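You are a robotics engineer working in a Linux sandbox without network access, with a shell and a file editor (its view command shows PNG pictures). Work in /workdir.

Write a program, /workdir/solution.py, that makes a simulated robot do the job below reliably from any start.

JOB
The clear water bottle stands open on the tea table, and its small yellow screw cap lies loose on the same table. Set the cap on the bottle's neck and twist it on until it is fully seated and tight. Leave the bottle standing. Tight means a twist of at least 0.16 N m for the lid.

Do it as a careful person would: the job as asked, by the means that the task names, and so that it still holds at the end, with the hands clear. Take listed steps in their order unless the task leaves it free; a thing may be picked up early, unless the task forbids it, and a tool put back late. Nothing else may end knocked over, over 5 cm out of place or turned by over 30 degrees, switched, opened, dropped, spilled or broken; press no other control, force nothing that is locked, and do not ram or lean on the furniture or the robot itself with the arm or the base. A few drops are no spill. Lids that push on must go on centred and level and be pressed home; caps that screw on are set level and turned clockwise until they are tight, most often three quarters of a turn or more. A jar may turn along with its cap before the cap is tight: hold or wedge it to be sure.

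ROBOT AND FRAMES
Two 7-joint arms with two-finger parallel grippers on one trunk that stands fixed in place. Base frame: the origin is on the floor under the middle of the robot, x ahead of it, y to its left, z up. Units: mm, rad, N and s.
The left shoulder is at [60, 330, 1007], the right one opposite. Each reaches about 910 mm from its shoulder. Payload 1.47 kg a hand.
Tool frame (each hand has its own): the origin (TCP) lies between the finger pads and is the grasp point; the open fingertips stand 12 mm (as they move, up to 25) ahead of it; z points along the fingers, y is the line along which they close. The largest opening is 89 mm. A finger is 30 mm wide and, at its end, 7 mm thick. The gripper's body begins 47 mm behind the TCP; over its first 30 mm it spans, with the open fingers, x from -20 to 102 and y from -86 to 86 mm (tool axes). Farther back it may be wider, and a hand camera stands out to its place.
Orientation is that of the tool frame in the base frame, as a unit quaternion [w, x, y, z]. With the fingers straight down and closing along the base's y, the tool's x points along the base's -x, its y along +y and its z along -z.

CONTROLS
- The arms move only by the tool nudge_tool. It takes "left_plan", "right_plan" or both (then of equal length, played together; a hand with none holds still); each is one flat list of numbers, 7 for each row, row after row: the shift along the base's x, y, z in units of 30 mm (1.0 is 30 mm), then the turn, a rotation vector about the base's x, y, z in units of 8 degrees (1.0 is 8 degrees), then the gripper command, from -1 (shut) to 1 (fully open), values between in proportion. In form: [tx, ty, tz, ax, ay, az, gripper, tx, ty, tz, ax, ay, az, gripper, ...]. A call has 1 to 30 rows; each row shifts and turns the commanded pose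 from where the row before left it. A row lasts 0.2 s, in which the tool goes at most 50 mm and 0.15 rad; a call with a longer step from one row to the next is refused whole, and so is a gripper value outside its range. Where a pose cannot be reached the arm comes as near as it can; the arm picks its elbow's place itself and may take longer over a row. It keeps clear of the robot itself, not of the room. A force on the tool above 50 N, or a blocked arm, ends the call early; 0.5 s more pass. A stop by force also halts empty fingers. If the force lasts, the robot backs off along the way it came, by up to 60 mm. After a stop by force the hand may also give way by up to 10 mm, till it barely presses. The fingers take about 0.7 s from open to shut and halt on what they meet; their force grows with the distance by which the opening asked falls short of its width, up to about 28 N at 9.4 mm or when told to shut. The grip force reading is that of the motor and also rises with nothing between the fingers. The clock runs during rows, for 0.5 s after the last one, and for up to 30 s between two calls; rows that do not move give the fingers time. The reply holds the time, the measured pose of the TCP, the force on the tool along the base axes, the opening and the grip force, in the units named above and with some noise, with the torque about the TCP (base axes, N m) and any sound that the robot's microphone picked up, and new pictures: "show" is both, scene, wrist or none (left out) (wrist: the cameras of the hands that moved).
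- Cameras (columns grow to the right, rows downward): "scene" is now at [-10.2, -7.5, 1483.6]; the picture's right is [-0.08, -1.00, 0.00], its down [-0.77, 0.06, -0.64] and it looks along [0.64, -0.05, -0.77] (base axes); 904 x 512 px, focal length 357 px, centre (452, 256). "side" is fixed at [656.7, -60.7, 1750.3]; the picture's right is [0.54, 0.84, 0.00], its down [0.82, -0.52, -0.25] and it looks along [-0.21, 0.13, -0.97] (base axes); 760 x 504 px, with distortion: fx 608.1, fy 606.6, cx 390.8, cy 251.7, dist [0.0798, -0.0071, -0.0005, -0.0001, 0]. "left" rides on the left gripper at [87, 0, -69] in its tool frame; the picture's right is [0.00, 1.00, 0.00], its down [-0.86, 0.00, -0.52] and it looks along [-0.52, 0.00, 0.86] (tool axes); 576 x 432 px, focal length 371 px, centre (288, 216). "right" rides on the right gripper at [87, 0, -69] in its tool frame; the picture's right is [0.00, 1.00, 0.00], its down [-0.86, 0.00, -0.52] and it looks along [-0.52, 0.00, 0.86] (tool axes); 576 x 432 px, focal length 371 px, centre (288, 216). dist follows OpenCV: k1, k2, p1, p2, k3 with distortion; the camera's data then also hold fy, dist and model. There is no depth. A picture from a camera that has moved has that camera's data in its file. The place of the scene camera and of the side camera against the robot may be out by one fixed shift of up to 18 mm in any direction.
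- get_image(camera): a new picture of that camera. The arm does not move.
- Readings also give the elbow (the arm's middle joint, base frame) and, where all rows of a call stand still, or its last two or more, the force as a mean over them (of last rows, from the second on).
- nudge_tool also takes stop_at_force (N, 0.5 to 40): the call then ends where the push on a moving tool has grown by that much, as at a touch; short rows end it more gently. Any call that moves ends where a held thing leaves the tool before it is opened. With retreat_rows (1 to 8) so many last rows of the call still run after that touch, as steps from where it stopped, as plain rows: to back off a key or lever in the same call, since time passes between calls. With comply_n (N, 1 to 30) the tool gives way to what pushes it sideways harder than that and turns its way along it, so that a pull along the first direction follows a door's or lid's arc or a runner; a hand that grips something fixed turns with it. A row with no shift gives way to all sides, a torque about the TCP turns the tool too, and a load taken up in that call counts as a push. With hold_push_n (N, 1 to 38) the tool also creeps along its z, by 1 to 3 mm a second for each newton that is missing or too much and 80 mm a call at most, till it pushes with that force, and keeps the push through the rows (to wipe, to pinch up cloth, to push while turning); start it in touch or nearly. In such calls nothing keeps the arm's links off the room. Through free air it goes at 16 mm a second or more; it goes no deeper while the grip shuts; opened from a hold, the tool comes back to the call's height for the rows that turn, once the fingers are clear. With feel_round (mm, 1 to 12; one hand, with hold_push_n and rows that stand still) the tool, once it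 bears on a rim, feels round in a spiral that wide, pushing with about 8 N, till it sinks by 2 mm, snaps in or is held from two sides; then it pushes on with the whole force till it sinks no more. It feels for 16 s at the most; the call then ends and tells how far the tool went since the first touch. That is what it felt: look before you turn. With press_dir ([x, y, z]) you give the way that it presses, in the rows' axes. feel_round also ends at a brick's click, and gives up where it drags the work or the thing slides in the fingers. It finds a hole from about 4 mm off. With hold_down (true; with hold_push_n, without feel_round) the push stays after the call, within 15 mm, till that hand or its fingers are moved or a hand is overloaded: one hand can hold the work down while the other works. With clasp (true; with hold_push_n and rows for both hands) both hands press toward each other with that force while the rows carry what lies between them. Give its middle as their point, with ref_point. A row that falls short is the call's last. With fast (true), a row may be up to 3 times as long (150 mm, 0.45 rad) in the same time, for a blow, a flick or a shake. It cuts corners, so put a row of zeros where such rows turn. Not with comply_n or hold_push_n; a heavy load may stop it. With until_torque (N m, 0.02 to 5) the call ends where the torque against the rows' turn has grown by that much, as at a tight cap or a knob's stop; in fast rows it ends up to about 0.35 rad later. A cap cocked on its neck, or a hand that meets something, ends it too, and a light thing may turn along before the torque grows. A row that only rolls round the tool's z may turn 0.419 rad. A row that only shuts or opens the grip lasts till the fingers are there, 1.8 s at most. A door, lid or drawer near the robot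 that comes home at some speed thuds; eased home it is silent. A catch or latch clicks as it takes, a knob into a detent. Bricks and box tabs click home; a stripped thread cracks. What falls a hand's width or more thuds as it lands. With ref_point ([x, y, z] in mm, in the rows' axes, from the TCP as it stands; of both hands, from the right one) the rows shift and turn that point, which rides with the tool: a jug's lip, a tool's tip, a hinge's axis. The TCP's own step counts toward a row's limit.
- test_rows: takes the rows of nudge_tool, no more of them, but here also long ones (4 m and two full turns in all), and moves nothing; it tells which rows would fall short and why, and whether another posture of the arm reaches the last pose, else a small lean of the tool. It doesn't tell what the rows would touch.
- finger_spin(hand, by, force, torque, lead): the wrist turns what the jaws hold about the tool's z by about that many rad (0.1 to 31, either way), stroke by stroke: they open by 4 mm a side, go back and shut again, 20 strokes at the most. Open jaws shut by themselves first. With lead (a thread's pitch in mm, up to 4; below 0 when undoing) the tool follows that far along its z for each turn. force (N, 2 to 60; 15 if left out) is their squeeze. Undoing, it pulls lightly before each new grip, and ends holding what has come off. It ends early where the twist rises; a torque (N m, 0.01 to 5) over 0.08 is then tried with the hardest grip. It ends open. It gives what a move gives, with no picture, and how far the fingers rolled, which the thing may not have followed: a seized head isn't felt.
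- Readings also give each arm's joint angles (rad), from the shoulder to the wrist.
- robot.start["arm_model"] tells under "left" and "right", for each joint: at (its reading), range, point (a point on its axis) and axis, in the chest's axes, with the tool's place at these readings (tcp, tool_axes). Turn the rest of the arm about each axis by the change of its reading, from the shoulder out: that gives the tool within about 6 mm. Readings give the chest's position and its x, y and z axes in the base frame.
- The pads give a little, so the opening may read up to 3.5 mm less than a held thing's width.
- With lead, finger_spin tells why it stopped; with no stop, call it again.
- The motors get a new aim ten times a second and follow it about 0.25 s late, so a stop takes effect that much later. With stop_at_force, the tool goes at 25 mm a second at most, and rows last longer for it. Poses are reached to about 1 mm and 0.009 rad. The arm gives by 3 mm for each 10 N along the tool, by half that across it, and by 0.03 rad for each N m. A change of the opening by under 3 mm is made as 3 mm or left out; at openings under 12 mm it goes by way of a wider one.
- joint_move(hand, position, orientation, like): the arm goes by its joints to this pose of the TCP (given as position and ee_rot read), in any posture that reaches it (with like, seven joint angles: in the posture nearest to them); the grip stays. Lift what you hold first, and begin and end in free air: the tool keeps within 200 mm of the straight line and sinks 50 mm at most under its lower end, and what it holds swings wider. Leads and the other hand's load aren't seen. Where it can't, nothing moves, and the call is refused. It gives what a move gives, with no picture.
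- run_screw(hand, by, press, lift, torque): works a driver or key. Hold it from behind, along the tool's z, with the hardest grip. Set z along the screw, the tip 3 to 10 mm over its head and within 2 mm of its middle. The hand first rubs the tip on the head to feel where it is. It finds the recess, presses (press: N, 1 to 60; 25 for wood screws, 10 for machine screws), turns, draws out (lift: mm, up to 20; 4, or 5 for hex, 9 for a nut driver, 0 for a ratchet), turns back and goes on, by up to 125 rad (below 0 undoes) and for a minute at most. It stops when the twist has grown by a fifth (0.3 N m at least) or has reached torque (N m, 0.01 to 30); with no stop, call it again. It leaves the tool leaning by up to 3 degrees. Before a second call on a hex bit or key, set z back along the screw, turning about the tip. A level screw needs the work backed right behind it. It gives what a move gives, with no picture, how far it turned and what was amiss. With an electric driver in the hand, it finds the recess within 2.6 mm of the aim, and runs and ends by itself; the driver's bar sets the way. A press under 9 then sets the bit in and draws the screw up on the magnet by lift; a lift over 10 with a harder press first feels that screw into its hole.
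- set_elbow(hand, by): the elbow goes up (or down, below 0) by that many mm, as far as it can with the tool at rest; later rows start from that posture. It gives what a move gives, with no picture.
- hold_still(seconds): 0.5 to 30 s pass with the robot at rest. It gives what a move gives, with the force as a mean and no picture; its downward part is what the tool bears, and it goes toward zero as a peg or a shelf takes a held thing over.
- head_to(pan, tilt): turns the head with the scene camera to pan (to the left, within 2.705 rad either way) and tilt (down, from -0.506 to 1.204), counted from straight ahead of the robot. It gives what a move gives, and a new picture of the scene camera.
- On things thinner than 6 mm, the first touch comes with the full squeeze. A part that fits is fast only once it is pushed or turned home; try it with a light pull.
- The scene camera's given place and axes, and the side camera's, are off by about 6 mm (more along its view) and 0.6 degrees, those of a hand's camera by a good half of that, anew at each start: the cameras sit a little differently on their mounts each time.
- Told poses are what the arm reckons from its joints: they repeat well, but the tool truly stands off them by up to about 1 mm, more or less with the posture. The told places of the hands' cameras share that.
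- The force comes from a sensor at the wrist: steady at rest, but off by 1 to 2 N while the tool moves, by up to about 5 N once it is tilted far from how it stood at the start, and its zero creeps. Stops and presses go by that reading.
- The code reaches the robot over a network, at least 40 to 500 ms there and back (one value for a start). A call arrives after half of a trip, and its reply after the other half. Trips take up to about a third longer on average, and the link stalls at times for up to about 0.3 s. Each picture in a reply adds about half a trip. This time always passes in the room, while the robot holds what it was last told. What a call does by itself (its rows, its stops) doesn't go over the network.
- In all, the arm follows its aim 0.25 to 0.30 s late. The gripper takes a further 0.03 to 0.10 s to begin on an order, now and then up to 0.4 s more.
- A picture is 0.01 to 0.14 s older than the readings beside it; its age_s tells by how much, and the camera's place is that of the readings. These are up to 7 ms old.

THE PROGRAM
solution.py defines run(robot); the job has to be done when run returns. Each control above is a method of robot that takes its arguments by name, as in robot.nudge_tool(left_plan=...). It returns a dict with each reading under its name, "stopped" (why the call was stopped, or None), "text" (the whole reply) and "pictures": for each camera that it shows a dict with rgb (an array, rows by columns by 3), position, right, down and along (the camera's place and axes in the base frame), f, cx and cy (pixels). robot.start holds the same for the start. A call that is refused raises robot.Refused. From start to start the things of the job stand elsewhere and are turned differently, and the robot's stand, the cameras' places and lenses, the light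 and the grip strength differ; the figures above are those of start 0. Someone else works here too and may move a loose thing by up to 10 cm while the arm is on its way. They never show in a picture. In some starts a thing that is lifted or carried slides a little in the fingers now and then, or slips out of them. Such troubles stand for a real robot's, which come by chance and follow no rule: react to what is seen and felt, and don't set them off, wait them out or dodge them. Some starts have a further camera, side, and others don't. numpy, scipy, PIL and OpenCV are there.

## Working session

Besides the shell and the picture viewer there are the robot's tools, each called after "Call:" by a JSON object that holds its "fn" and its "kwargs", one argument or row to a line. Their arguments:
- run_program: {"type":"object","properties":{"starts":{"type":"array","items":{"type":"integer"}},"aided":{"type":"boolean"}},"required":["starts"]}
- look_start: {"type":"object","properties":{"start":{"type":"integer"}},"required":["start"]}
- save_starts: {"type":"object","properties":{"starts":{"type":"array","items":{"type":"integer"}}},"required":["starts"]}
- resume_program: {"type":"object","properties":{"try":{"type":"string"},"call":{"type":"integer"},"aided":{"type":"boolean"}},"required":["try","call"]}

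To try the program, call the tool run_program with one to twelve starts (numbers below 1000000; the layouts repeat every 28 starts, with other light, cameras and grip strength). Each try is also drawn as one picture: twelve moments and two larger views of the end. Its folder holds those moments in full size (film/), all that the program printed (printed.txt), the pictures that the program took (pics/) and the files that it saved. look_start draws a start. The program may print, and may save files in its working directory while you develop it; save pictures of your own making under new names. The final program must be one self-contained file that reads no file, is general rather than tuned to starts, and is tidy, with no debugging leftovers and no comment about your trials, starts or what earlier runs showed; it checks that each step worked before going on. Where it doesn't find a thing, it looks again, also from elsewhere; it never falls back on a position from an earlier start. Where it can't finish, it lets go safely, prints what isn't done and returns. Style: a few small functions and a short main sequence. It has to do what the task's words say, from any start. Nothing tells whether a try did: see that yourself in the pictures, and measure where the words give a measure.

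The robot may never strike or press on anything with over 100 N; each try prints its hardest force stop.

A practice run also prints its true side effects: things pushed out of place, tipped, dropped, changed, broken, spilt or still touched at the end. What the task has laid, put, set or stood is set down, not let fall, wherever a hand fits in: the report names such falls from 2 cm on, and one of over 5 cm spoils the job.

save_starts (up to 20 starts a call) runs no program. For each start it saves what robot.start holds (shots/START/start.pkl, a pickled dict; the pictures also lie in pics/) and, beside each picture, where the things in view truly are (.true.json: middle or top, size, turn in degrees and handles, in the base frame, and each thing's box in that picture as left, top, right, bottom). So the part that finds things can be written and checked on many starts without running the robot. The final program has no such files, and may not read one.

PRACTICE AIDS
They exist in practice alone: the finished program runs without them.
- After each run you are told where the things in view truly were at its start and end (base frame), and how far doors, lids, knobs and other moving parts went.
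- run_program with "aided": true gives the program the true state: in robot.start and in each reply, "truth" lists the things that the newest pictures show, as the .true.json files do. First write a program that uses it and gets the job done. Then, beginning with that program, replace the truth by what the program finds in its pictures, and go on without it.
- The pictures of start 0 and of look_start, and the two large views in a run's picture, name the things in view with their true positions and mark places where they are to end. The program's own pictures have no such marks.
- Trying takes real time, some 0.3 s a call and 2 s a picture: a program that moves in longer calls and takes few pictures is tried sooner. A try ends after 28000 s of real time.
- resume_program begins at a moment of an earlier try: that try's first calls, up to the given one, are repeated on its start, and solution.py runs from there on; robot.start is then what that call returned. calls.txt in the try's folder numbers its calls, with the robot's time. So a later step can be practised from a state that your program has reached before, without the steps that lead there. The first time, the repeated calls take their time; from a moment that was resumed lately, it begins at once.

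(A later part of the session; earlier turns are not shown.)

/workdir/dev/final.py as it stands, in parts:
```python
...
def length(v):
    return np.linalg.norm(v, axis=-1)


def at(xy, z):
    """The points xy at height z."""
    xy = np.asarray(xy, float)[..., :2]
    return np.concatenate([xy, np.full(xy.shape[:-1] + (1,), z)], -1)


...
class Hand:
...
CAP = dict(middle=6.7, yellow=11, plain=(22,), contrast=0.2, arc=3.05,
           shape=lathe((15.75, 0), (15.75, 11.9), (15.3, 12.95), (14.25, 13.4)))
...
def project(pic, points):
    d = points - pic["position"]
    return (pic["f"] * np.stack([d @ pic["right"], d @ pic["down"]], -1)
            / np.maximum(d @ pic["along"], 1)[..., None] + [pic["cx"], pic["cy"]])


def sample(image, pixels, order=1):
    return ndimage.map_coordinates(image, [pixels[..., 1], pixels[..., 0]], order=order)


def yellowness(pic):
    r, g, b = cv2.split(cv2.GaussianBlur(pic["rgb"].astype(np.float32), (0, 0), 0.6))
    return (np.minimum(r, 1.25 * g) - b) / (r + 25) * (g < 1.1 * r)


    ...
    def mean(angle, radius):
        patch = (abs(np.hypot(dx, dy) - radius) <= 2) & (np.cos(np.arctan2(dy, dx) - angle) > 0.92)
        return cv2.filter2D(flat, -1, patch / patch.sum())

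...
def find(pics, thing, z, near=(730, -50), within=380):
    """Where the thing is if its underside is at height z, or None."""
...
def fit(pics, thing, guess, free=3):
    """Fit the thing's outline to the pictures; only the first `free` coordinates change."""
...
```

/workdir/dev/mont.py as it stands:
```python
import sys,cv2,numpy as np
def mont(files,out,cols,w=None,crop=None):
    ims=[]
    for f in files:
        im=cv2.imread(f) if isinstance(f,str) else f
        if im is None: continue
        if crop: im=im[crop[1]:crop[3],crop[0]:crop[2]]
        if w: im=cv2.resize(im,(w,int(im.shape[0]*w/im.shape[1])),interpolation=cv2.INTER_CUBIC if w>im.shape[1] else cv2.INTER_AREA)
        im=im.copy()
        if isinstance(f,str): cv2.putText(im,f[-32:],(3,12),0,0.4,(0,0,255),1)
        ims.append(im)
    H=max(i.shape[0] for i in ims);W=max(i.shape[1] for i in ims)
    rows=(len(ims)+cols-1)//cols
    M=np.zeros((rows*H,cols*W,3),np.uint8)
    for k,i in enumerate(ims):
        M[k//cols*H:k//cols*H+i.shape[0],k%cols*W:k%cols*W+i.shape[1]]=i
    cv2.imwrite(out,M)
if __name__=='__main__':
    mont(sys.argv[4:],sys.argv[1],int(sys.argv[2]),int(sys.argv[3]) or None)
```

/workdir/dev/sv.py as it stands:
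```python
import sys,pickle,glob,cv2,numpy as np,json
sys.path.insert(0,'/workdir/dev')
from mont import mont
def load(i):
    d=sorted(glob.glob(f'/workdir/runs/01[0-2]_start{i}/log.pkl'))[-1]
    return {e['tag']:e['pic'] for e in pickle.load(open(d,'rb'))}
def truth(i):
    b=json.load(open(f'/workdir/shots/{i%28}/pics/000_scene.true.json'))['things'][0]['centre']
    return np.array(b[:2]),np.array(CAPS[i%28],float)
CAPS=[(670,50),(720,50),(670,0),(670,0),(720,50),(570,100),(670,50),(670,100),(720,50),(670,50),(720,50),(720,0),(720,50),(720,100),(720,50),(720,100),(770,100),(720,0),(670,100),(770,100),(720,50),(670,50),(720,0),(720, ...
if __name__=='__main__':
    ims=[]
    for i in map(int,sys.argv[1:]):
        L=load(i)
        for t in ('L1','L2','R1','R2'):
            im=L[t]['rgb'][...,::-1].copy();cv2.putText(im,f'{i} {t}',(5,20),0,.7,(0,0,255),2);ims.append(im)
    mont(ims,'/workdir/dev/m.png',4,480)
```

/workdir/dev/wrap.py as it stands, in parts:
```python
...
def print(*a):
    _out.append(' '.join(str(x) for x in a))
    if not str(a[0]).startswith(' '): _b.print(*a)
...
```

```bash
cd /workdir; for s in 3 5 11 12 27 21 23 25; do echo "== $s"; grep -E "FLIP|no grip|moved|pic.*(look<tip|look<flip)|^[0-9] " runs/017_start$s/dev.txt | sed -e "s/('wat[^)]*)//" | cut -c1-130; done | head -220
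```

```text
== 3
 FLIP 0 -0.45
[26] pic6 left look<tip<flip [, ('lid', 689, -5, 816, 90, 64)]
[28] pic7 left look<flip [, ('lid', 689, -5, 816, 90, 64)]
[33] pic8 left look<tip<flip []
 FLIP 1 -0.45
[62] pic15 left look<tip<flip [, ('lid', 707, -4, 806, 180, 178)]
[64] pic16 left look<flip [, ('lid', 707, -4, 806, 180, 178)]
[69] pic17 left look<tip<flip [, ('lid', 713, -18, 806, 180, -175)]
 FLIP 2 0.41224821328142913
[98] pic24 left look<tip<flip [, ('lid', 689, 12, 816, 90, -67)]
 FLIP 3 -0.45
[128] pic31 left look<tip<flip [, ('lid', 682, 0, 806, 180, 145)]
[130] pic32 left look<flip [, ('lid', 682, 0, 806, 180, 145)]
[135] pic33 left look<tip<flip [, ('lid', 700, -10, 806, 180, 150)]
 FLIP 4 0.12175090801911237
[164] pic40 left look<tip<flip []
 FLIP 5 -0.45
[194] pic47 left look<tip<flip []
[196] pic48 left look<flip []
[201] pic49 left look<tip<flip [, ('lid', 717, -19, 806, 180, 63)]
== 5
 FLIP 0 -0.45
[26] pic6 left look<tip<flip [, ('lid', 572, 100, 806, 180, -31)]
[28] pic7 left look<flip [, ('lid', 572, 100, 806, 180, -31)]
0 no grip 2
 FLIP 1 -0.45
[57] pic14 left look<tip<flip [, ('lid', 583, 81, 816, 89, 65)]
[59] pic15 left look<flip [, ('lid', 584, 82, 816, 90, 64)]
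[64] pic16 left look<tip<flip [, ('lid', 589, 85, 806, 0, 59)]
 FLIP 2 -0.2249913353452344
[93] pic23 left look<tip<flip [, ('lid', 570, 104, 806, 180, -96)]
 FLIP 3 -0.45
[123] pic30 left look<tip<flip [, ('lid', 590, 89, 816, 90, 62)]
[125] pic31 left look<flip [, ('lid', 590, 89, 816, 90, 62)]
[130] pic32 left look<tip<flip [, ('lid', 584, 85, 806, 0, 89)]
 FLIP 4 -0.09043742938158283
[159] pic39 left look<tip<flip [, ('lid', 563, 89, 806, 180, -39)]
 FLIP 5 -0.45
[189] pic46 left look<tip<flip [, ('lid', 589, 89, 816, 90, 64)]
[191] pic47 left look<flip [, ('lid', 589, 89, 816, 90, 64)]
[196] pic48 left look<tip<flip [, ('lid', 583, 85, 806, 0, 31)]
== 11
 FLIP 0 -0.45
[26] pic6 left look<tip<flip [, ('lid', 705, 18, 806, 180, -37)]
[28] pic7 left look<flip [, ('lid', 705, 18, 806, 180, -37)]
0 no grip 2
 FLIP 1 -0.45
1 the left hand was stopped: stopped in row 15 (left hand): the held thing left the tool; the commanded pose is now the measured o
 FLIP 2 -0.35355758501128676
2 the left hand was stopped: stopped in row 22 (left hand): the held thing left the tool; the commanded pose is now the measured o
 FLIP 3 -0.45
3 the left hand was stopped: stopped in row 4 (left hand): the held thing left the tool; the commanded pose is now the measured on
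 FLIP 4 -1.0718691293563847
[129] pic32 left look<tip<flip [, ('lid', 731, -33, 806, 180, -122)]
 FLIP 5 -0.45
[159] pic39 left look<tip<flip [, ('lid', 761, -5, 806, 180, 70)]
[161] pic40 left look<flip [, ('lid', 761, -5, 806, 180, 70)]
5 no grip 2
== 12
 FLIP 0 -0.45
[26] pic6 left look<tip<flip [, ('lid', 718, 62, 806, 180, -55)]
[28] pic7 left look<flip [, ('lid', 718, 62, 806, 180, -55)]
0 no grip 2
 FLIP 1 -0.45
1 the left hand was stopped: stopped in row 17 (left hand): the held thing left the tool; the commanded pose is now the measured o
 FLIP 2 0.04049026162888314
[81] pic20 left look<tip<flip [, ('lid', 742, 55, 816, 90, -86)]
 FLIP 3 -0.45
3 no grip
 FLIP 4 0.021150141097528552
4 no grip
 FLIP 5 -0.45
5 no grip
== 27
 FLIP 0 -0.45
[26] pic6 left look<tip<flip [, ('lid', 746, -2, 816, 90, -114)]
[28] pic7 left look<flip [, ('lid', 745, -4, 816, 90, -116)]
[33] pic8 left look<tip<flip [, ('lid', 745, -9, 806, 180, -24)]
 FLIP 1 -0.45
[62] pic15 left look<tip<flip [, ('lid', 769, -11, 806, 180, 157)]
[64] pic16 left look<flip [, ('lid', 769, -11, 806, 180, 157)]
1 no grip 2
 FLIP 2 -1.1847087406298216
2 no grip
 FLIP 3 -0.45
3 no grip
 FLIP 4 -0.6652970195578108
4 no grip
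 FLIP 5 -0.45
5 no grip
== 21
 FLIP 0 -0.45
[26] pic6 left look<tip<flip [, ('lid', 666, 44, 806, 180, 29)]
[28] pic7 left look<flip [, ('lid', 666, 45, 806, 180, 29)]
0 no grip 2
 FLIP 1 -0.45
[57] pic14 left look<tip<flip [, ('lid', 694, 49, 816, 90, -116)]
[59] pic15 left look<flip [, ('lid', 691, 41, 816, 90, -114)]
[64] pic16 left look<tip<flip [, ('lid', 694, 49, 806, 0, -66)]
 FLIP 2 -0.6661312389916577
[93] pic23 left look<tip<flip [, ('lid', 672, 62, 806, 180, 3)]
 FLIP 3 -0.45
[123] pic30 left look<tip<flip [, ('lid', 693, 44, 816, 90, 63)]
[125] pic31 left look<flip [, ('lid', 693, 44, 816, 90, 63)]
[130] pic32 left look<tip<flip [, ('lid', 691, 48, 806, 0, -31)]
 FLIP 4 0.14056946132907489
[159] pic39 left look<tip<flip []
 FLIP 5 -0.45
[189] pic46 left look<tip<flip [, ('lid', 697, 48, 816, 89, -117)]
[191] pic47 left look<flip [, ('lid', 697, 46, 816, 89, -113)]
[196] pic48 left look<tip<flip [, ('lid', 690, 39, 806, 0, -134)]
== 23
 FLIP 0 -0.45
[26] pic6 left look<tip<flip [, ('lid', 723, 66, 806, 180, -52)]
[28] pic7 left look<flip [, ('lid', 723, 66, 806, 180, -52)]
0 no grip 2
 FLIP 1 -0.45
[57] pic14 left look<tip<flip [, ('lid', 739, 41, 816, 89, 65)]
[59] pic15 left look<flip [, ('lid', 744, 53, 816, 90, 64)]
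[64] pic16 left look<tip<flip [, ('lid', 740, 51, 806, 0, 38)]
 FLIP 2 0.19944842458600442
[93] pic23 left look<tip<flip [, ('lid', 713, 48, 806, 180, 18)]
 FLIP 3 -0.45
[123] pic30 left look<tip<flip [, ('lid', 716, 52, 806, 0, 5)]
[125] pic31 left look<flip [, ('lid', 717, 52, 806, 0, 5)]
3 no grip 2
 FLIP 4 0.013552421525679259
[154] pic38 left look<tip<flip [, ('lid', 718, 60, 806, 180, -22)]
 FLIP 5 -0.45
[184] pic45 left look<tip<flip [, ('lid', 741, 47, 816, 90, 64)]
[186] pic46 left look<flip [, ('lid', 741, 47, 816, 90, 64)]
[191] pic47 left look<tip<flip [, ('lid', 740, 51, 806, 0, 20)]
== 25
 FLIP 0 -0.45
[26] pic6 left look<tip<flip [, ('lid', 671, 47, 806, 180, 9)]
[28] pic7 left look<flip [, ('lid', 671, 47, 806, 180, 9)]
0 no grip 2
 FLIP 1 -0.45
[57] pic14 left look<tip<flip [, ('lid', 686, 35, 816, 90, 63)]
[59] pic15 left look<flip [, ('lid', 690, 43, 816, 90, 62)]
[64] pic16 left look<tip<flip [, ('lid', 691, 45, 806, 0, -12)]
 FLIP 2 -1.0484160126513604
[93] pic23 left look<tip<flip [, ('lid', 676, 59, 806, 180, -68)]
 FLIP 3 -0.45
[123] pic30 left look<tip<flip [, ('lid', 687, 37, 816, 90, 63)]
[125] pic31 left look<flip [, ('lid', 687, 36, 816, 90, 63)]
[130] pic32 left look<tip<flip [, ('lid', 690, 49, 806, 0, 38)]
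 FLIP 4 -0.8971480838568191
[159] pic39 left look<tip<flip [, ('lid', 664, 48, 806, 180, -44)]
 FLIP 5 -0.45
[189] pic46 left look<tip<flip [, ('lid', 693, 49, 816, 90, 62)]
[191] pic47 left look<flip [, ('lid', 692, 45, 816, 90, 63)]
[196] pic48 left look<tip<flip [, ('lid', 687, 48, 806, 0, -7)]
```

```bash
cd /workdir; awk '/FLIP 1/,/FLIP 2/' runs/017_start3/dev.txt | sed -e "s/('wat[^)]*)//" | grep -v survey | cut -c1-260 | head -40; echo;  awk '/FLIP 1/,/FLIP 2/' runs/017_start5/dev.txt | sed -e "s/('wat[^)]*)//" | grep -v survey | cut -c1-260 | head -30
```

```text
 FLIP 1 -0.45
[47] t=106 l go<flip p=[600.0, 99.6, 1090.5] F=[0.2, 0.3, -0.1] Tz=-0.01 w=88.8 q=[0.7, 0.2, -0.3, 1.5, -0.1, 1.2, -2.4]  
[48] t=108 l grip<take<flip p=[600.4, 100.7, 1089.3] F=[0.3, -0.2, -0.2] Tz=0.01 w=50.0 q=[0.7, 0.2, -0.3, 1.5, -0.1, 1.2, -2.4]  
[49] t=111 l go<take<flip p=[690.8, -13.5, 879.8] F=[0.8, 0.1, -0.7] Tz=0.01 w=50.0 q=[0.7, 0.8, -0.3, 1.2, -0.0, 0.9, -2.3]  
[50] pic13 left look<take<flip []
   score 10 0.29 [685. -14.]
[51] t=113 l go<take<flip p=[687.4, -10.6, 852.9] F=[0.8, 0.1, -0.6] Tz=0.0 w=50.0 q=[0.7, 0.8, -0.3, 1.3, -0.0, 0.9, -2.3]  
[52] pic14 left look<take<flip []
   score 10 0.26 [674. -19.]
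[53] t=115 l go<take<flip p=[680.8, -11.2, 841.3] F=[0.6, 0.0, -0.2] Tz=0.02 w=50.0 q=[0.7, 0.8, -0.3, 1.3, -0.0, 0.8, -2.3]  
[54] t=118 l touch_down<take<flip p=[679.7, -11.8, 826.3] F=[0.8, 0.1, 0.5] Tz=0.01 w=50.0 q=[0.7, 0.8, -0.3, 1.3, -0.0, 0.8, -2.3] stopped in row 8 (left hand): the force on the tool changed by as much as was asked; the commanded pose now lies on the row's li
[55] t=119 l go<rise<take<flip p=[679.6, -11.6, 828.8] F=[0.5, 0.3, -0.2] Tz=-0.01 w=50.0 q=[0.7, 0.8, -0.3, 1.3, -0.0, 0.8, -2.3]  
[56] t=120 l grip<take<flip p=[679.7, -11.7, 828.8] F=[0.5, 0.3, 0.1] Tz=-0.01 w=31.6 q=[0.7, 0.8, -0.3, 1.3, -0.0, 0.8, -2.3]  
[57] t=122 l go<rise<take<flip p=[679.5, -11.8, 843.3] F=[0.4, 0.4, -0.4] Tz=-0.02 w=31.6 q=[0.7, 0.8, -0.3, 1.3, -0.0, 0.8, -2.3]  
[58] t=126 l go<flip p=[670.2, 4.5, 842.4] F=[0.3, 0.3, -0.4] Tz=-0.05 w=31.6 q=[1.0, 0.7, -0.5, 1.7, 0.7, 0.4, -0.4]  
[59] t=129 l go<tip<flip p=[669.1, 3.4, 833.4] F=[-1.6, 1.1, 3.5] Tz=-0.16 w=31.2 q=[0.0, 1.1, 0.7, 1.9, 0.2, -1.0, -0.7]  
[60] t=130 l touch_down<tip<flip p=[670.2, 3.6, 833.2] F=[0.7, 0.1, -0.2] Tz=-0.13 w=31.2 q=[0.0, 1.1, 0.7, 1.9, 0.2, -1.0, -0.7] stopped in row 3 (left hand): the force on the tool changed by as much as was asked; the commanded pose now lies on the row's line
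[61] t=132 l grip<tip<flip p=[670.3, 3.6, 833.3] F=[1.1, 0.4, -0.3] Tz=-0.14 w=48.4 q=[0.0, 1.1, 0.7, 1.9, 0.2, -1.0, -0.7]  
[62] pic15 left look<tip<flip [, ('lid', 707, -4, 806, 180, 178)]
[63] t=134 l go<flip p=[687.2, -3.1, 830.6] F=[0.6, 0.4, -0.5] Tz=-0.04 w=48.4 q=[1.0, 0.9, -0.7, 1.4, 0.7, 0.7, -0.4]  
[64] pic16 left look<flip [, ('lid', 707, -4, 806, 180, 178)]
[65] t=136 l grip<flip p=[687.0, -2.8, 831.6] F=[0.7, 0.2, 1.1] Tz=-0.03 w=30.8 q=[1.0, 0.9, -0.7, 1.5, 0.7, 0.7, -0.4]  
[66] t=139 l go<tip<flip p=[686.1, -4.2, 829.5] F=[1.1, 0.1, -0.1] Tz=-0.11 w=30.8 q=[0.0, 1.1, 0.7, 1.9, 0.2, -0.9, -0.7]  
[67] t=141 l touch_down<tip<flip p=[685.9, -4.2, 823.1] F=[1.0, 0.3, 0.5] Tz=-0.13 w=30.8 q=[0.0, 1.1, 0.7, 1.9, 0.2, -0.9, -0.7] stopped in row 6 (left hand): the force on the tool changed by as much as was asked; the commanded pose now lies on the row's line
[68] t=144 l grip<tip<flip p=[685.9, -4.2, 823.2] F=[1.2, 0.5, -1.0] Tz=-0.17 w=47.6 q=[0.0, 1.1, 0.7, 1.9, 0.2, -0.9, -0.7]  
[69] pic17 left look<tip<flip [, ('lid', 713, -18, 806, 180, -175)]
[70] t=150 l go<flip p=[686.4, -2.5, 909.8] F=[0.5, 0.3, -0.2] Tz=-0.01 w=47.6 q=[0.8, 0.7, -0.4, 1.3, -0.0, 0.8, -2.3]  
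[71] t=152 l grip<withdraw p=[686.3, -2.6, 909.8] F=[0.5, 0.3, -0.2] Tz=-0.01 w=55.6 q=[0.8, 0.7, -0.4, 1.3, -0.0, 0.8, -2.3]  
[72] t=154 l go<withdraw p=[644.4, -13.5, 1088.7] F=[0.7, 0.3, -0.4] Tz=-0.01 w=55.6 q=[0.9, 0.6, -0.4, 1.1, -0.1, 1.3, -2.3]  
[73] t=158 l go<withdraw p=[400.1, 149.6, 1220.6] F=[0.1, 0.4, -0.1] Tz=0.0 w=88.8 q=[1.0, -0.2, -0.4, 1.5, -0.1, 1.8, -2.3]  
   score 15 0.3 [540.  44.]
   score 6.7 0.36 [710. -22.]
   score 1.5 0.25 [ 754. -186.]
 FLIP 2 0.41224821328142913

 FLIP 1 -0.45
[42] t=90 l go<flip p=[599.0, 99.8, 1089.4] F=[-0.1, -0.6, 0.5] Tz=0.02 w=88.9 q=[1.3, 0.3, -1.0, 1.5, 0.1, 1.2, -2.6]  
[43] t=92 l grip<take<flip p=[599.6, 100.8, 1089.6] F=[-0.2, -0.4, 0.4] Tz=0.01 w=49.9 q=[1.3, 0.3, -1.0, 1.5, 0.1, 1.2, -2.6]  
[44] t=94 l go<take<flip p=[554.4, 99.6, 880.3] F=[-0.9, -0.2, 0.6] Tz=0.0 w=49.9 q=[1.4, 0.4, -0.9, 2.1, 0.1, 0.6, -2.5]  
[45] pic12 left look<take<flip []
   score 10 0.36 [549.  97.]
[46] t=96 l go<take<flip p=[556.4, 103.9, 852.3] F=[-0.4, 0.2, 0.7] Tz=-0.02 w=49.9 q=[1.3, 0.4, -0.9, 2.1, 0.2, 0.5, -2.5]  
[47] pic13 left look<take<flip []
   score 10 0.33 [545.  95.]
[48] t=97 l go<take<flip p=[555.8, 103.8, 841.4] F=[-0.5, -0.1, 0.3] Tz=0.0 w=49.9 q=[1.3, 0.4, -0.8, 2.1, 0.2, 0.5, -2.6]  
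[49] t=100 l touch_down<take<flip p=[556.1, 103.8, 826.7] F=[-0.7, -0.1, 0.9] Tz=0.0 w=49.9 q=[1.3, 0.5, -0.8, 2.1, 0.3, 0.5, -2.6] stopped in row 9 (left hand): the force on the tool changed by as much as was asked; the commanded pose now lies on the row's li
[50] t=101 l go<rise<take<flip p=[555.8, 103.6, 829.9] F=[-0.7, 0.0, 0.4] Tz=0.0 w=49.9 q=[1.3, 0.5, -0.8, 2.1, 0.3, 0.5, -2.6]  
[51] t=103 l grip<take<flip p=[555.9, 103.6, 830.0] F=[-0.7, -0.2, 0.7] Tz=0.01 w=30.7 q=[1.3, 0.5, -0.8, 2.1, 0.3, 0.5, -2.6]  
[52] t=104 l go<rise<take<flip p=[555.7, 103.9, 843.9] F=[-0.6, 0.0, 0.0] Tz=0.0 w=30.7 q=[1.3, 0.4, -0.8, 2.1, 0.2, 0.5, -2.5]  
[53] t=109 l go<flip p=[569.7, 96.2, 842.0] F=[-1.1, 0.4, 0.3] Tz=0.02 w=30.7 q=[1.4, 0.5, -1.0, 2.2, 1.3, 0.3, -1.0]  
[54] t=112 l go<tip<flip p=[569.7, 96.0, 832.1] F=[-2.5, 0.7, 0.1] Tz=0.08 w=30.7 q=[1.8, 1.1, -1.2, 2.4, 3.1, 0.9, -2.0]  
[55] t=114 l touch_down<tip<flip p=[569.8, 96.1, 832.0] F=[-2.4, 0.8, 0.1] Tz=0.07 w=30.7 q=[1.8, 1.1, -1.2, 2.4, 3.1, 0.9, -2.0]  left hand out of reach, approached as far as the arm can: row 1 (row 1: joint 5 at its end (1 is at the shoulder); short by 3.0 m
[56] t=115 l grip<tip<flip p=[569.9, 96.2, 833.0] F=[-2.3, 0.9, 0.0] Tz=0.05 w=48.1 q=[1.8, 1.1, -1.2, 2.4, 3.1, 0.9, -2.0]  
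[57] pic14 left look<tip<flip [, ('lid', 583, 81, 816, 89, 65)]
[58] t=118 l go<flip p=[586.5, 88.9, 831.0] F=[-0.7, 0.6, 0.0] Tz=-0.02 w=48.1 q=[1.5, 0.8, -1.2, 2.0, 1.2, 0.7, -0.8]  
[59] pic15 left look<flip [, ('lid', 584, 82, 816, 90, 64)]
[60] t=120 l grip<flip p=[586.2, 88.6, 830.7] F=[-0.8, 0.7, 0.0] Tz=-0.01 w=31.2 q=[1.5, 0.8, -1.2, 2.0, 1.2, 0.7, -0.8]  
[61] t=122 l go<tip<flip p=[587.0, 88.1, 831.2] F=[-2.6, 0.9, 0.4] Tz=0.06 w=31.2 q=[1.7, 1.0, -1.2, 2.3, 3.0, 0.8, -2.1]  
[62] t=124 l touch_down<tip<flip p=[586.6, 88.4, 824.8] F=[-2.5, 0.8, 0.3] Tz=0.07 w=31.2 q=[1.7, 1.0, -1.2, 2.3, 3.0, 0.8, -2.1] stopped in row 6 (left hand): the force on the tool changed by as much as was asked; the commanded pose now lies on the row's line
[63] t=126 l grip<tip<flip p=[586.6, 88.4, 824.8] F=[-2.7, 1.1, 0.0] Tz=0.06 w=48.4 q=[1.7, 1.0, -1.2, 2.3, 3.0, 0.8, -2.1]  
[64] pic16 left look<tip<flip [, ('lid', 589, 85, 806, 0, 59)]
[65] t=132 l go<flip p=[586.7, 88.0, 909.5] F=[-0.6, -0.4, 0.8] Tz=0.01 w=48.4 q=[1.6, 0.7, -1.3, 2.0, 0.6, 0.7, -2.8]  
[66] t=134 l grip<withdraw p=[586.7, 87.8, 909.5] F=[-0.5, -0.4, 0.7] Tz=0.01 w=55.1 q=[1.6, 0.7, -1.3, 2.0, 0.6, 0.7, -2.8]  
[67] t=136 l go<withdraw p=[544.5, 78.0, 1088.9] F=[-0.5, -0.6, 0.7] Tz=0.02 w=55.1 q=[2.0, 0.6, -1.7, 1.8, 0.4, 1.1, -2.7]  
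[68] t=138 l go<withdraw p=[400.5, 149.4, 1220.3] F=[0.5, 0.4, -0.4] Tz=-0.01 w=88.9 q=[2.3, 0.4, -2.2, 1.5, 0.4, 1.9, -2.8]  
```

```bash
cd /workdir; awk '/FLIP 1/,/FLIP 3/' runs/017_start27/dev.txt | sed -e "s/('wat[^)]*)//" | grep -v survey | cut -c1-220 | head -44; echo;  awk '/FLIP 3/,/FLIP 4/' runs/017_start12/dev.txt | sed -e "s/('wat[^)]*)//" | grep -v survey | cut -c1-220 | head -14
```

```text
 FLIP 1 -0.45
[47] t=99 l go<flip p=[598.8, 100.4, 1090.6] F=[0.1, 0.4, 1.3] Tz=-0.01 w=88.8 q=[0.8, 0.2, -0.3, 1.5, -0.1, 1.2, -2.4]  
[48] t=100 l grip<take<flip p=[599.1, 99.9, 1090.2] F=[0.3, 0.5, 0.8] Tz=-0.02 w=50.0 q=[0.8, 0.2, -0.3, 1.5, -0.1, 1.2, -2.4]  
[49] t=103 l go<take<flip p=[751.0, -5.3, 880.5] F=[0.1, -0.3, 0.3] Tz=0.0 w=50.0 q=[0.6, 1.2, -0.2, 0.5, 0.0, 1.2, -2.4]  
[50] pic13 left look<take<flip [, ('lid', 745, -9, 806, 180, -24)]
   score 10 0.31 [742. -15.]
[51] t=105 l go<take<flip p=[748.3, -7.9, 851.3] F=[0.3, 0.5, 0.5] Tz=-0.01 w=50.0 q=[0.6, 1.2, -0.2, 0.7, 0.0, 1.1, -2.4]  
[52] pic14 left look<take<flip [, ('lid', 745, -9, 806, 180, -24)]
   score 10 0.27 [741. -17.]
[53] t=107 l go<take<flip p=[748.9, -8.8, 843.1] F=[0.7, 0.5, 0.8] Tz=-0.01 w=50.0 q=[0.6, 1.1, -0.2, 0.7, 0.0, 1.1, -2.4]  
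[54] t=109 l touch_down<take<flip p=[749.2, -8.7, 826.3] F=[0.2, 0.3, 1.4] Tz=-0.01 w=50.0 q=[0.6, 1.2, -0.2, 0.7, 0.0, 1.0, -2.4] stopped in row 9 (left hand): the force on the tool changed by as much as was asked; the 
[55] t=110 l go<rise<take<flip p=[749.0, -8.4, 829.3] F=[0.3, 0.2, 1.0] Tz=-0.01 w=50.0 q=[0.6, 1.2, -0.2, 0.7, 0.0, 1.0, -2.4]  
[56] t=112 l grip<take<flip p=[749.1, -8.4, 829.7] F=[0.3, 0.0, 1.1] Tz=-0.01 w=31.5 q=[0.6, 1.2, -0.2, 0.7, 0.0, 1.0, -2.4]  
[57] t=113 l go<rise<take<flip p=[748.8, -8.2, 842.9] F=[-0.1, 0.3, 0.6] Tz=-0.02 w=31.5 q=[0.6, 1.1, -0.2, 0.7, 0.0, 1.1, -2.4]  
[58] t=118 l go<flip p=[724.3, 2.1, 841.5] F=[0.8, 1.0, 0.6] Tz=-0.07 w=31.5 q=[0.8, 0.8, -0.5, 1.4, 0.7, 0.5, -0.4]  
[59] t=120 l go<tip<flip p=[725.5, 2.0, 831.3] F=[2.8, 2.5, 2.2] Tz=-0.45 w=31.5 q=[-0.0, 1.2, 0.8, 1.7, 0.2, -0.8, -0.8]  
[60] t=122 l touch_down<tip<flip p=[725.5, 2.1, 824.6] F=[2.9, 2.0, 3.6] Tz=-0.4 w=31.5 q=[-0.0, 1.2, 0.7, 1.7, 0.1, -0.9, -0.8] stopped in row 6 (left hand): the force on the tool changed by as much as was asked; the co
[61] t=123 l grip<tip<flip p=[725.4, 2.1, 824.9] F=[2.8, 2.6, 4.4] Tz=-0.48 w=47.7 q=[-0.0, 1.2, 0.7, 1.7, 0.1, -0.9, -0.8]  
[62] pic15 left look<tip<flip [, ('lid', 769, -11, 806, 180, 157)]
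[63] t=126 l go<flip p=[739.9, -7.3, 830.7] F=[0.5, 0.0, 0.8] Tz=-0.01 w=47.7 q=[0.8, 1.0, -0.6, 1.1, 0.7, 0.8, -0.3]  
[64] pic16 left look<flip [, ('lid', 769, -11, 806, 180, 157)]
[65] t=128 l grip<flip p=[740.6, -7.2, 832.7] F=[0.0, 0.3, 3.6] Tz=-0.02 w=0.0 q=[0.8, 1.0, -0.6, 1.1, 0.7, 0.8, -0.3]  
1 no grip 2
[66] t=129 l grip<withdraw p=[740.6, -6.6, 831.2] F=[0.7, 0.4, 0.5] Tz=-0.02 w=55.2 q=[0.8, 1.0, -0.6, 1.1, 0.7, 0.8, -0.3]  
[67] t=132 l go<withdraw p=[706.7, 9.5, 1088.7] F=[0.4, 0.5, 0.7] Tz=-0.02 w=55.2 q=[0.8, 0.8, -0.7, 0.8, 0.5, 1.3, -0.2]  
[68] t=137 l go<withdraw p=[399.8, 150.6, 1219.3] F=[0.1, 0.1, -0.3] Tz=0.01 w=88.8 q=[1.1, -0.2, -0.5, 1.5, -0.1, 1.8, -2.3]  
   score 15 0.27 [578.  46.]
   score 6.7 0.33 [778. -14.]
   score 1.5 0.18 [ 876. -256.]
 FLIP 2 -1.1847087406298216
[78] t=158 l go<flip p=[600.2, 99.6, 1090.1] F=[0.2, 0.4, 0.9] Tz=0.0 w=88.8 q=[1.0, 0.2, -0.6, 1.5, -0.1, 1.2, -2.5]  
[79] t=160 l grip<take<flip p=[600.2, 99.4, 1088.9] F=[0.3, 0.5, 0.8] Tz=0.0 w=50.0 q=[1.0, 0.2, -0.6, 1.5, -0.1, 1.2, -2.4]  
[80] t=162 l go<take<flip p=[752.6, 2.1, 906.5] F=[0.1, -0.2, 0.0] Tz=0.03 w=50.0 q=[0.6, 1.2, -0.4, 0.4, 0.2, 1.3, -2.4]  left hand out of reach, approached as far as the arm can: row 7 (row 7: the arm is stretched; sho
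[81] pic21 left look<take<flip [, ('lid', 773, -15, 806, 180, 162)]
   score 10 0.38 [771. -14.]
[82] t=163 l go<take<flip p=[754.3, 2.1, 903.7] F=[0.3, 0.3, 0.9] Tz=0.0 w=50.0 q=[0.6, 1.2, -0.4, 0.4, 0.2, 1.3, -2.4]  left hand out of reach, approached as far as the arm can: row 1 (row 1: the arm is stretched; short
[83] pic22 left look<take<flip [, ('lid', 773, -15, 806, 180, 162)]
   score 10 0.38 [768. -14.]
[84] t=164 l go<take<flip p=[753.7, 0.8, 896.6] F=[0.3, 0.4, 0.8] Tz=-0.02 w=50.0 q=[0.6, 1.2, -0.3, 0.5, 0.1, 1.3, -2.4]  left hand out of reach, approached as far as the arm can: row 2 (row 2: the arm is stretched; sho
[85] t=167 l touch_down<take<flip p=[754.3, 0.3, 872.3] F=[0.1, 0.6, 0.9] Tz=-0.01 w=50.0 q=[0.6, 1.2, -0.3, 0.6, 0.1, 1.2, -2.4]  
[86] t=168 l go<rise<take<flip p=[754.5, 0.6, 875.3] F=[0.2, 0.4, 0.9] Tz=-0.01 w=50.0 q=[0.6, 1.2, -0.3, 0.6, 0.1, 1.2, -2.4]  
[87] t=170 l grip<take<flip p=[754.4, 0.5, 875.1] F=[0.1, 0.6, 0.8] Tz=-0.01 w=0.0 q=[0.6, 1.2, -0.3, 0.6, 0.1, 1.2, -2.4]  
2 no grip
[88] t=172 l grip<withdraw p=[754.3, 0.5, 875.1] F=[0.1, 0.2, 0.8] Tz=0.0 w=55.2 q=[0.6, 1.2, -0.3, 0.6, 0.1, 1.2, -2.4]  

 FLIP 3 -0.45
[96] t=193 l go<flip p=[599.1, 100.7, 1090.5] F=[0.3, 0.1, -0.7] Tz=-0.01 w=88.5 q=[1.3, 0.3, -1.0, 1.5, 0.1, 1.2, -2.5]  
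[97] t=195 l grip<take<flip p=[600.3, 100.9, 1090.6] F=[0.1, 0.3, -0.3] Tz=-0.02 w=49.7 q=[1.3, 0.3, -1.0, 1.5, 0.1, 1.2, -2.5]  
[98] t=198 l go<take<flip p=[750.6, 53.7, 879.7] F=[0.3, 0.1, -0.4] Tz=-0.01 w=49.7 q=[0.8, 1.0, -0.7, 1.0, 0.4, 1.0, -2.6]  
[99] pic25 left look<take<flip [, ('lid', 742, 55, 816, 90, -86)]
   score 10 0.42 [768.  60.]
[100] t=199 l go<take<flip p=[758.4, 62.6, 851.6] F=[0.1, 0.8, -1.1] Tz=-0.03 w=49.7 q=[0.7, 1.1, -0.6, 1.0, 0.4, 1.0, -2.7]  
[101] pic26 left look<take<flip [, ('lid', 742, 55, 816, 90, -86)]
   score 10 0.4 [772.  57.]
[102] t=200 l go<take<flip p=[766.6, 63.2, 842.0] F=[-0.3, 0.2, 0.1] Tz=-0.03 w=49.7 q=[0.7, 1.1, -0.6, 0.9, 0.4, 1.0, -2.6]  
[103] t=202 l touch_down<take<flip p=[767.0, 62.3, 826.4] F=[0.0, 0.4, 0.5] Tz=-0.01 w=49.7 q=[0.7, 1.1, -0.6, 0.9, 0.4, 1.0, -2.6] stopped in row 9 (left hand): the force on the tool changed by as much as was asked; the
[104] t=204 l go<rise<take<flip p=[766.9, 64.0, 828.4] F=[0.2, 0.6, -0.5] Tz=-0.03 w=49.7 q=[0.7, 1.1, -0.6, 1.0, 0.4, 1.0, -2.6]  
[105] t=205 l grip<take<flip p=[766.9, 64.1, 828.2] F=[0.3, 0.6, -0.5] Tz=-0.02 w=0.0 q=[0.7, 1.1, -0.6, 1.0, 0.4, 1.0, -2.6]  
3 no grip
```

```bash
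cd /workdir; cat dev/t12.py; python3 dev/t12.py 017_start12:21,22,23,24,25,26 017_start5:12,13 017_start5:4,5 017_start3:29,30
```

```text
import sys,re;sys.path.insert(0,'/workdir/dev')
from t7 import *
# run_start:idx,idx ... crop round yellow
ims=[]
for a in sys.argv[1:]:
    d,idx=a.split(':');L=pickle.load(open(f'/workdir/runs/{d}/log.pkl','rb'))
    for i in (map(int,idx.split(',')) if idx[0].isdigit() else [i for i,e in enumerate(L) if idx in e['tag']]):
        im=L[i]['pic']['rgb'][...,::-1].copy();cv2.putText(im,f"{d} {i} {L[i]['tag'][5:16]}",(5,20),0,.6,(0,0,255),2);ims.append(im)
mont(ims,'/workdir/dev/m.png',4,480)
```

View /workdir/dev/m.png

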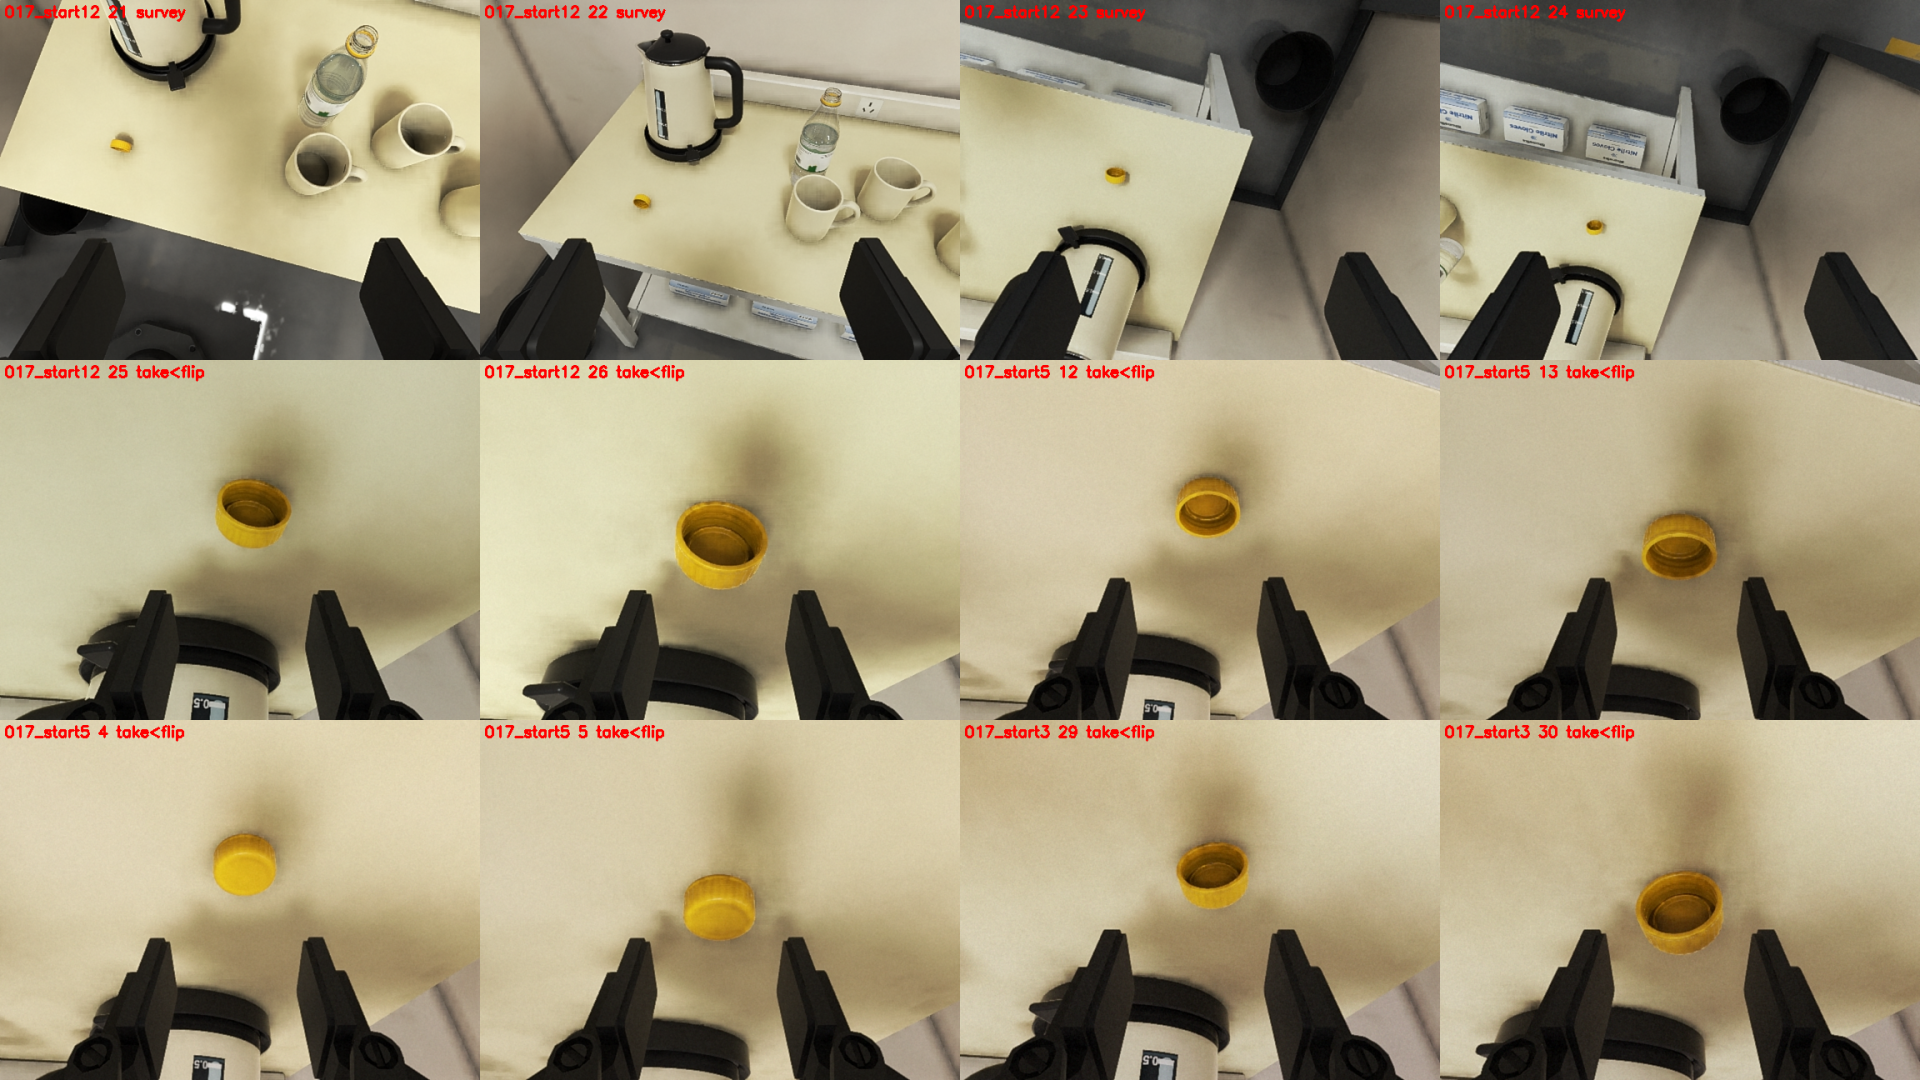

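```bash
cd /workdir; cat dev/t7.py | head -20; cat > dev/t16.py <<'E'
import sys;sys.path.insert(0,'/workdir/dev')
import pickle,numpy as np,final as F
L=pickle.load(open('/workdir/runs/017_start12/log.pkl','rb'))
for i in (21,22,23,24,25,26):
    e=L[i];p=e['pic'];t=[t for t in e['truth'] if t[0]=='lid']
    y=F.yellowness(p);c=F.project(p,np.array([742,55,816.]))
    m=y>0.65;ys,xs=np.nonzero(m);k=np.hypot(xs-c[0],ys-c[1])<90
    print(i,t,c.round(),xs[k].mean().round(),ys[k].mean().round(),np.round(p['position']))
E
python3 dev/t16.py
```

```text
import sys,re;sys.path.insert(0,'/workdir/dev')
from sv import *
from final import *
def places(d):
    P={};last=None;gz=None
    for l in open(d+'/dev.txt'):
        m=re.match(r'\[\d+\] t=\S+ l (\S+) p=\[(.*?)\]',l)
        if m:
            last=np.array(eval(m[2]))
            if m[1].startswith('grip<pick_cap'):gz=last[2]
        m=re.match(r'\[\d+\] pic(\d+) left',l)
        if m:P[int(m[1])]=(last,gz)
    return P
if __name__=='__main__':
  E=[]
  for d in sorted(glob.glob('/workdir/runs/01[34]_start*')):
    L=pickle.load(open(d+'/log.pkl','rb'));P=places(d)
    k=[i for i,e in enumerate(L) if 'set_cap' in e['tag']]
    for j in k[1:]:
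        a,b=L[k[0]],L[j];pos,gz=P[j]
21 [] [146. 176.] 145.0 174.0 [ 662. -165. 1309.]
22 [] [195. 242.] 195.0 241.0 [ 431. -180. 1283.]
23 [('lid', 742, 55, 816, 90, -86)] [184. 209.] 187.0 211.0 [ 467.  128. 1249.]
24 [] [182. 272.] 186.0 274.0 [ 314.  128. 1289.]
25 [('lid', 742, 55, 816, 90, -86)] [297. 177.] 293.0 191.0 [650.  28. 920.]
26 [('lid', 742, 55, 816, 90, -86)] [278. 215.] 281.0 220.0 [659.  37. 893.]
```

```bash
cd /workdir; cat > dev/t16.py <<'E'
import sys,glob;sys.path.insert(0,'/workdir/dev')
import pickle,numpy as np,final as F
F.print=lambda *a:None
F.CAP['contrast']=.05
def uneven(pic,cap):
    g=np.stack(np.mgrid[-12:12.1:1,-12:12.1:1],-1);g=g[F.length(g)<=12]
    v=F.sample(pic['rgb'][...,0].astype(float),F.project(pic,F.at(cap[:2]+g,F.TABLE+13.4)))
    return np.percentile(v,5)/np.percentile(v,95)
R={}
for d in sorted(glob.glob('/workdir/runs/01[3-7]_start*')):
    L=pickle.load(open(d+'/log.pkl','rb'))
    for i,e in enumerate(L):
        if not(e['tag'].startswith('look<take') or e['tag'].startswith('look<pick_cap')):continue
        t=[t for t in e['truth'] if t[0]=='lid']
        if not t:continue
        t=t[0];c=np.array(t[1:3])+.5*np.sign(t[1:3])
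        xy=F.find([e['pic']],F.CAP,F.TABLE,c+[4,-3],25)
        if xy is None: print(d,i,'none');continue
        s=F.fit([e['pic']],F.CAP,F.at(xy,F.TABLE),2)
        k='up' if t[4]<10 else 'down' if t[4]>170 else 'edge'
        R.setdefault(k,[]).append([*(xy-c),*(s[:2]-c),uneven(e['pic'],s)])
        if k=='edge':print(d[-11:],i,t,np.round(R[k][-1],2))
for k,v in R.items():
    v=np.array(v);print(k,len(v),'\n',np.percentile(v,[0,5,50,95,100],axis=0).round(2))
E
python3 dev/t16.py
```

```text
017_start12 25 ('lid', 742, 55, 816, 90, -86) [22.11  7.78 25.36  5.42  0.86]
017_start12 26 ('lid', 742, 55, 816, 90, -86) [3.6  0.6  9.73 2.66 0.34]
017_start12 31 ('lid', 742, 55, 816, 90, -86) [20.78  5.78 24.42  4.15  0.88]
017_start12 32 ('lid', 742, 55, 816, 90, -86) [ 6.   -2.   11.49  1.75  0.34]
017_start12 37 ('lid', 742, 55, 816, 90, -86) [21.67  7.11 25.04  5.37  0.86]
017_start12 38 ('lid', 742, 55, 816, 90, -86) [25.67  8.   23.33  7.93  0.35]
/017_start3 29 ('lid', 689, 12, 816, 90, -67) [10.43  4.    1.41  0.06  0.33]
/017_start3 30 ('lid', 689, 12, 816, 90, -67) [-6.71 -1.14  0.42  1.57  0.37]
up 121 
 [[-17.22  -8.6  -11.17  -5.28   0.51]
 [ -8.    -4.2   -6.38  -3.25   0.65]
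 [  1.13   0.24  -0.68   0.29   0.88]
 [  6.     4.17   3.46   3.79   0.94]
 [  9.     5.25   5.53   4.52   0.99]]
down 52 
 [[-18.    -6.    -8.96  -2.86   0.31]
 [ -9.81  -4.18  -7.45  -2.14   0.44]
 [  1.52   0.8    1.49   1.29   0.54]
 [  6.93   4.67   4.99   4.63   0.59]
 [ 10.64   5.5    5.24   5.53   0.64]]
edge 8 
 [[-6.71 -2.    0.42  0.06  0.33]
 [-3.1  -1.7   0.77  0.59  0.33]
 [15.6   4.89 17.41  3.4   0.36]
 [24.42  7.92 25.25  7.05  0.88]
 [25.67  8.   25.36  7.93  0.88]]
```

```bash
cd /workdir; cat > dev/t17.py <<'E'
import sys,glob;sys.path.insert(0,'/workdir/dev')
import pickle,numpy as np,final as F,cv2
from sv import mont
F.print=lambda *a:None
F.CAP['contrast']=.05
ims=[]
for d in sorted(glob.glob('/workdir/runs/01[3-7]_start*')):
    L=pickle.load(open(d+'/log.pkl','rb'))
    for i,e in enumerate(L):
        if not(e['tag'].startswith('look<take') or e['tag'].startswith('look<pick_cap')):continue
        t=[t for t in e['truth'] if t[0]=='lid']
        if not t:continue
        t=t[0];c=np.array(t[1:3])+.5*np.sign(t[1:3]);p=e['pic']
        xy=F.find([p],F.CAP,F.TABLE,c+[4,-3],25)
        s=F.fit([p],F.CAP,F.at(xy,F.TABLE),2)
        if F.length(xy-c)>11 or F.length(s[:2]-c)>8.5:
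            u=F.project(p,np.array([*c,t[3]])).astype(int);sl=np.s_[max(u[1]-90,0):u[1]+90,max(u[0]-90,0):u[0]+90]
            a=p['rgb'][...,::-1].copy()
            for q in F.project(p,F.CAP['shape']+s)[::6]:cv2.circle(a,tuple(q.astype(int)),0,(255,0,0))
            y=cv2.applyColorMap((np.clip(F.yellowness(p),0,1)*255).astype(np.uint8),cv2.COLORMAP_JET)
            im=np.hstack([cv2.resize(a[sl],(180,180)),cv2.resize(y[sl],(180,180))]);cv2.putText(im,f"{d[-11:]} {i} {(xy-c).round()} {(s[:2]-c).round()}",(2,12),0,.4,(0,0,0),1);ims.append(im)
print(len(ims));mont(ims[:25],'/workdir/dev/m.png',5,360)
E
python3 dev/t17.py
```

```text
18
```

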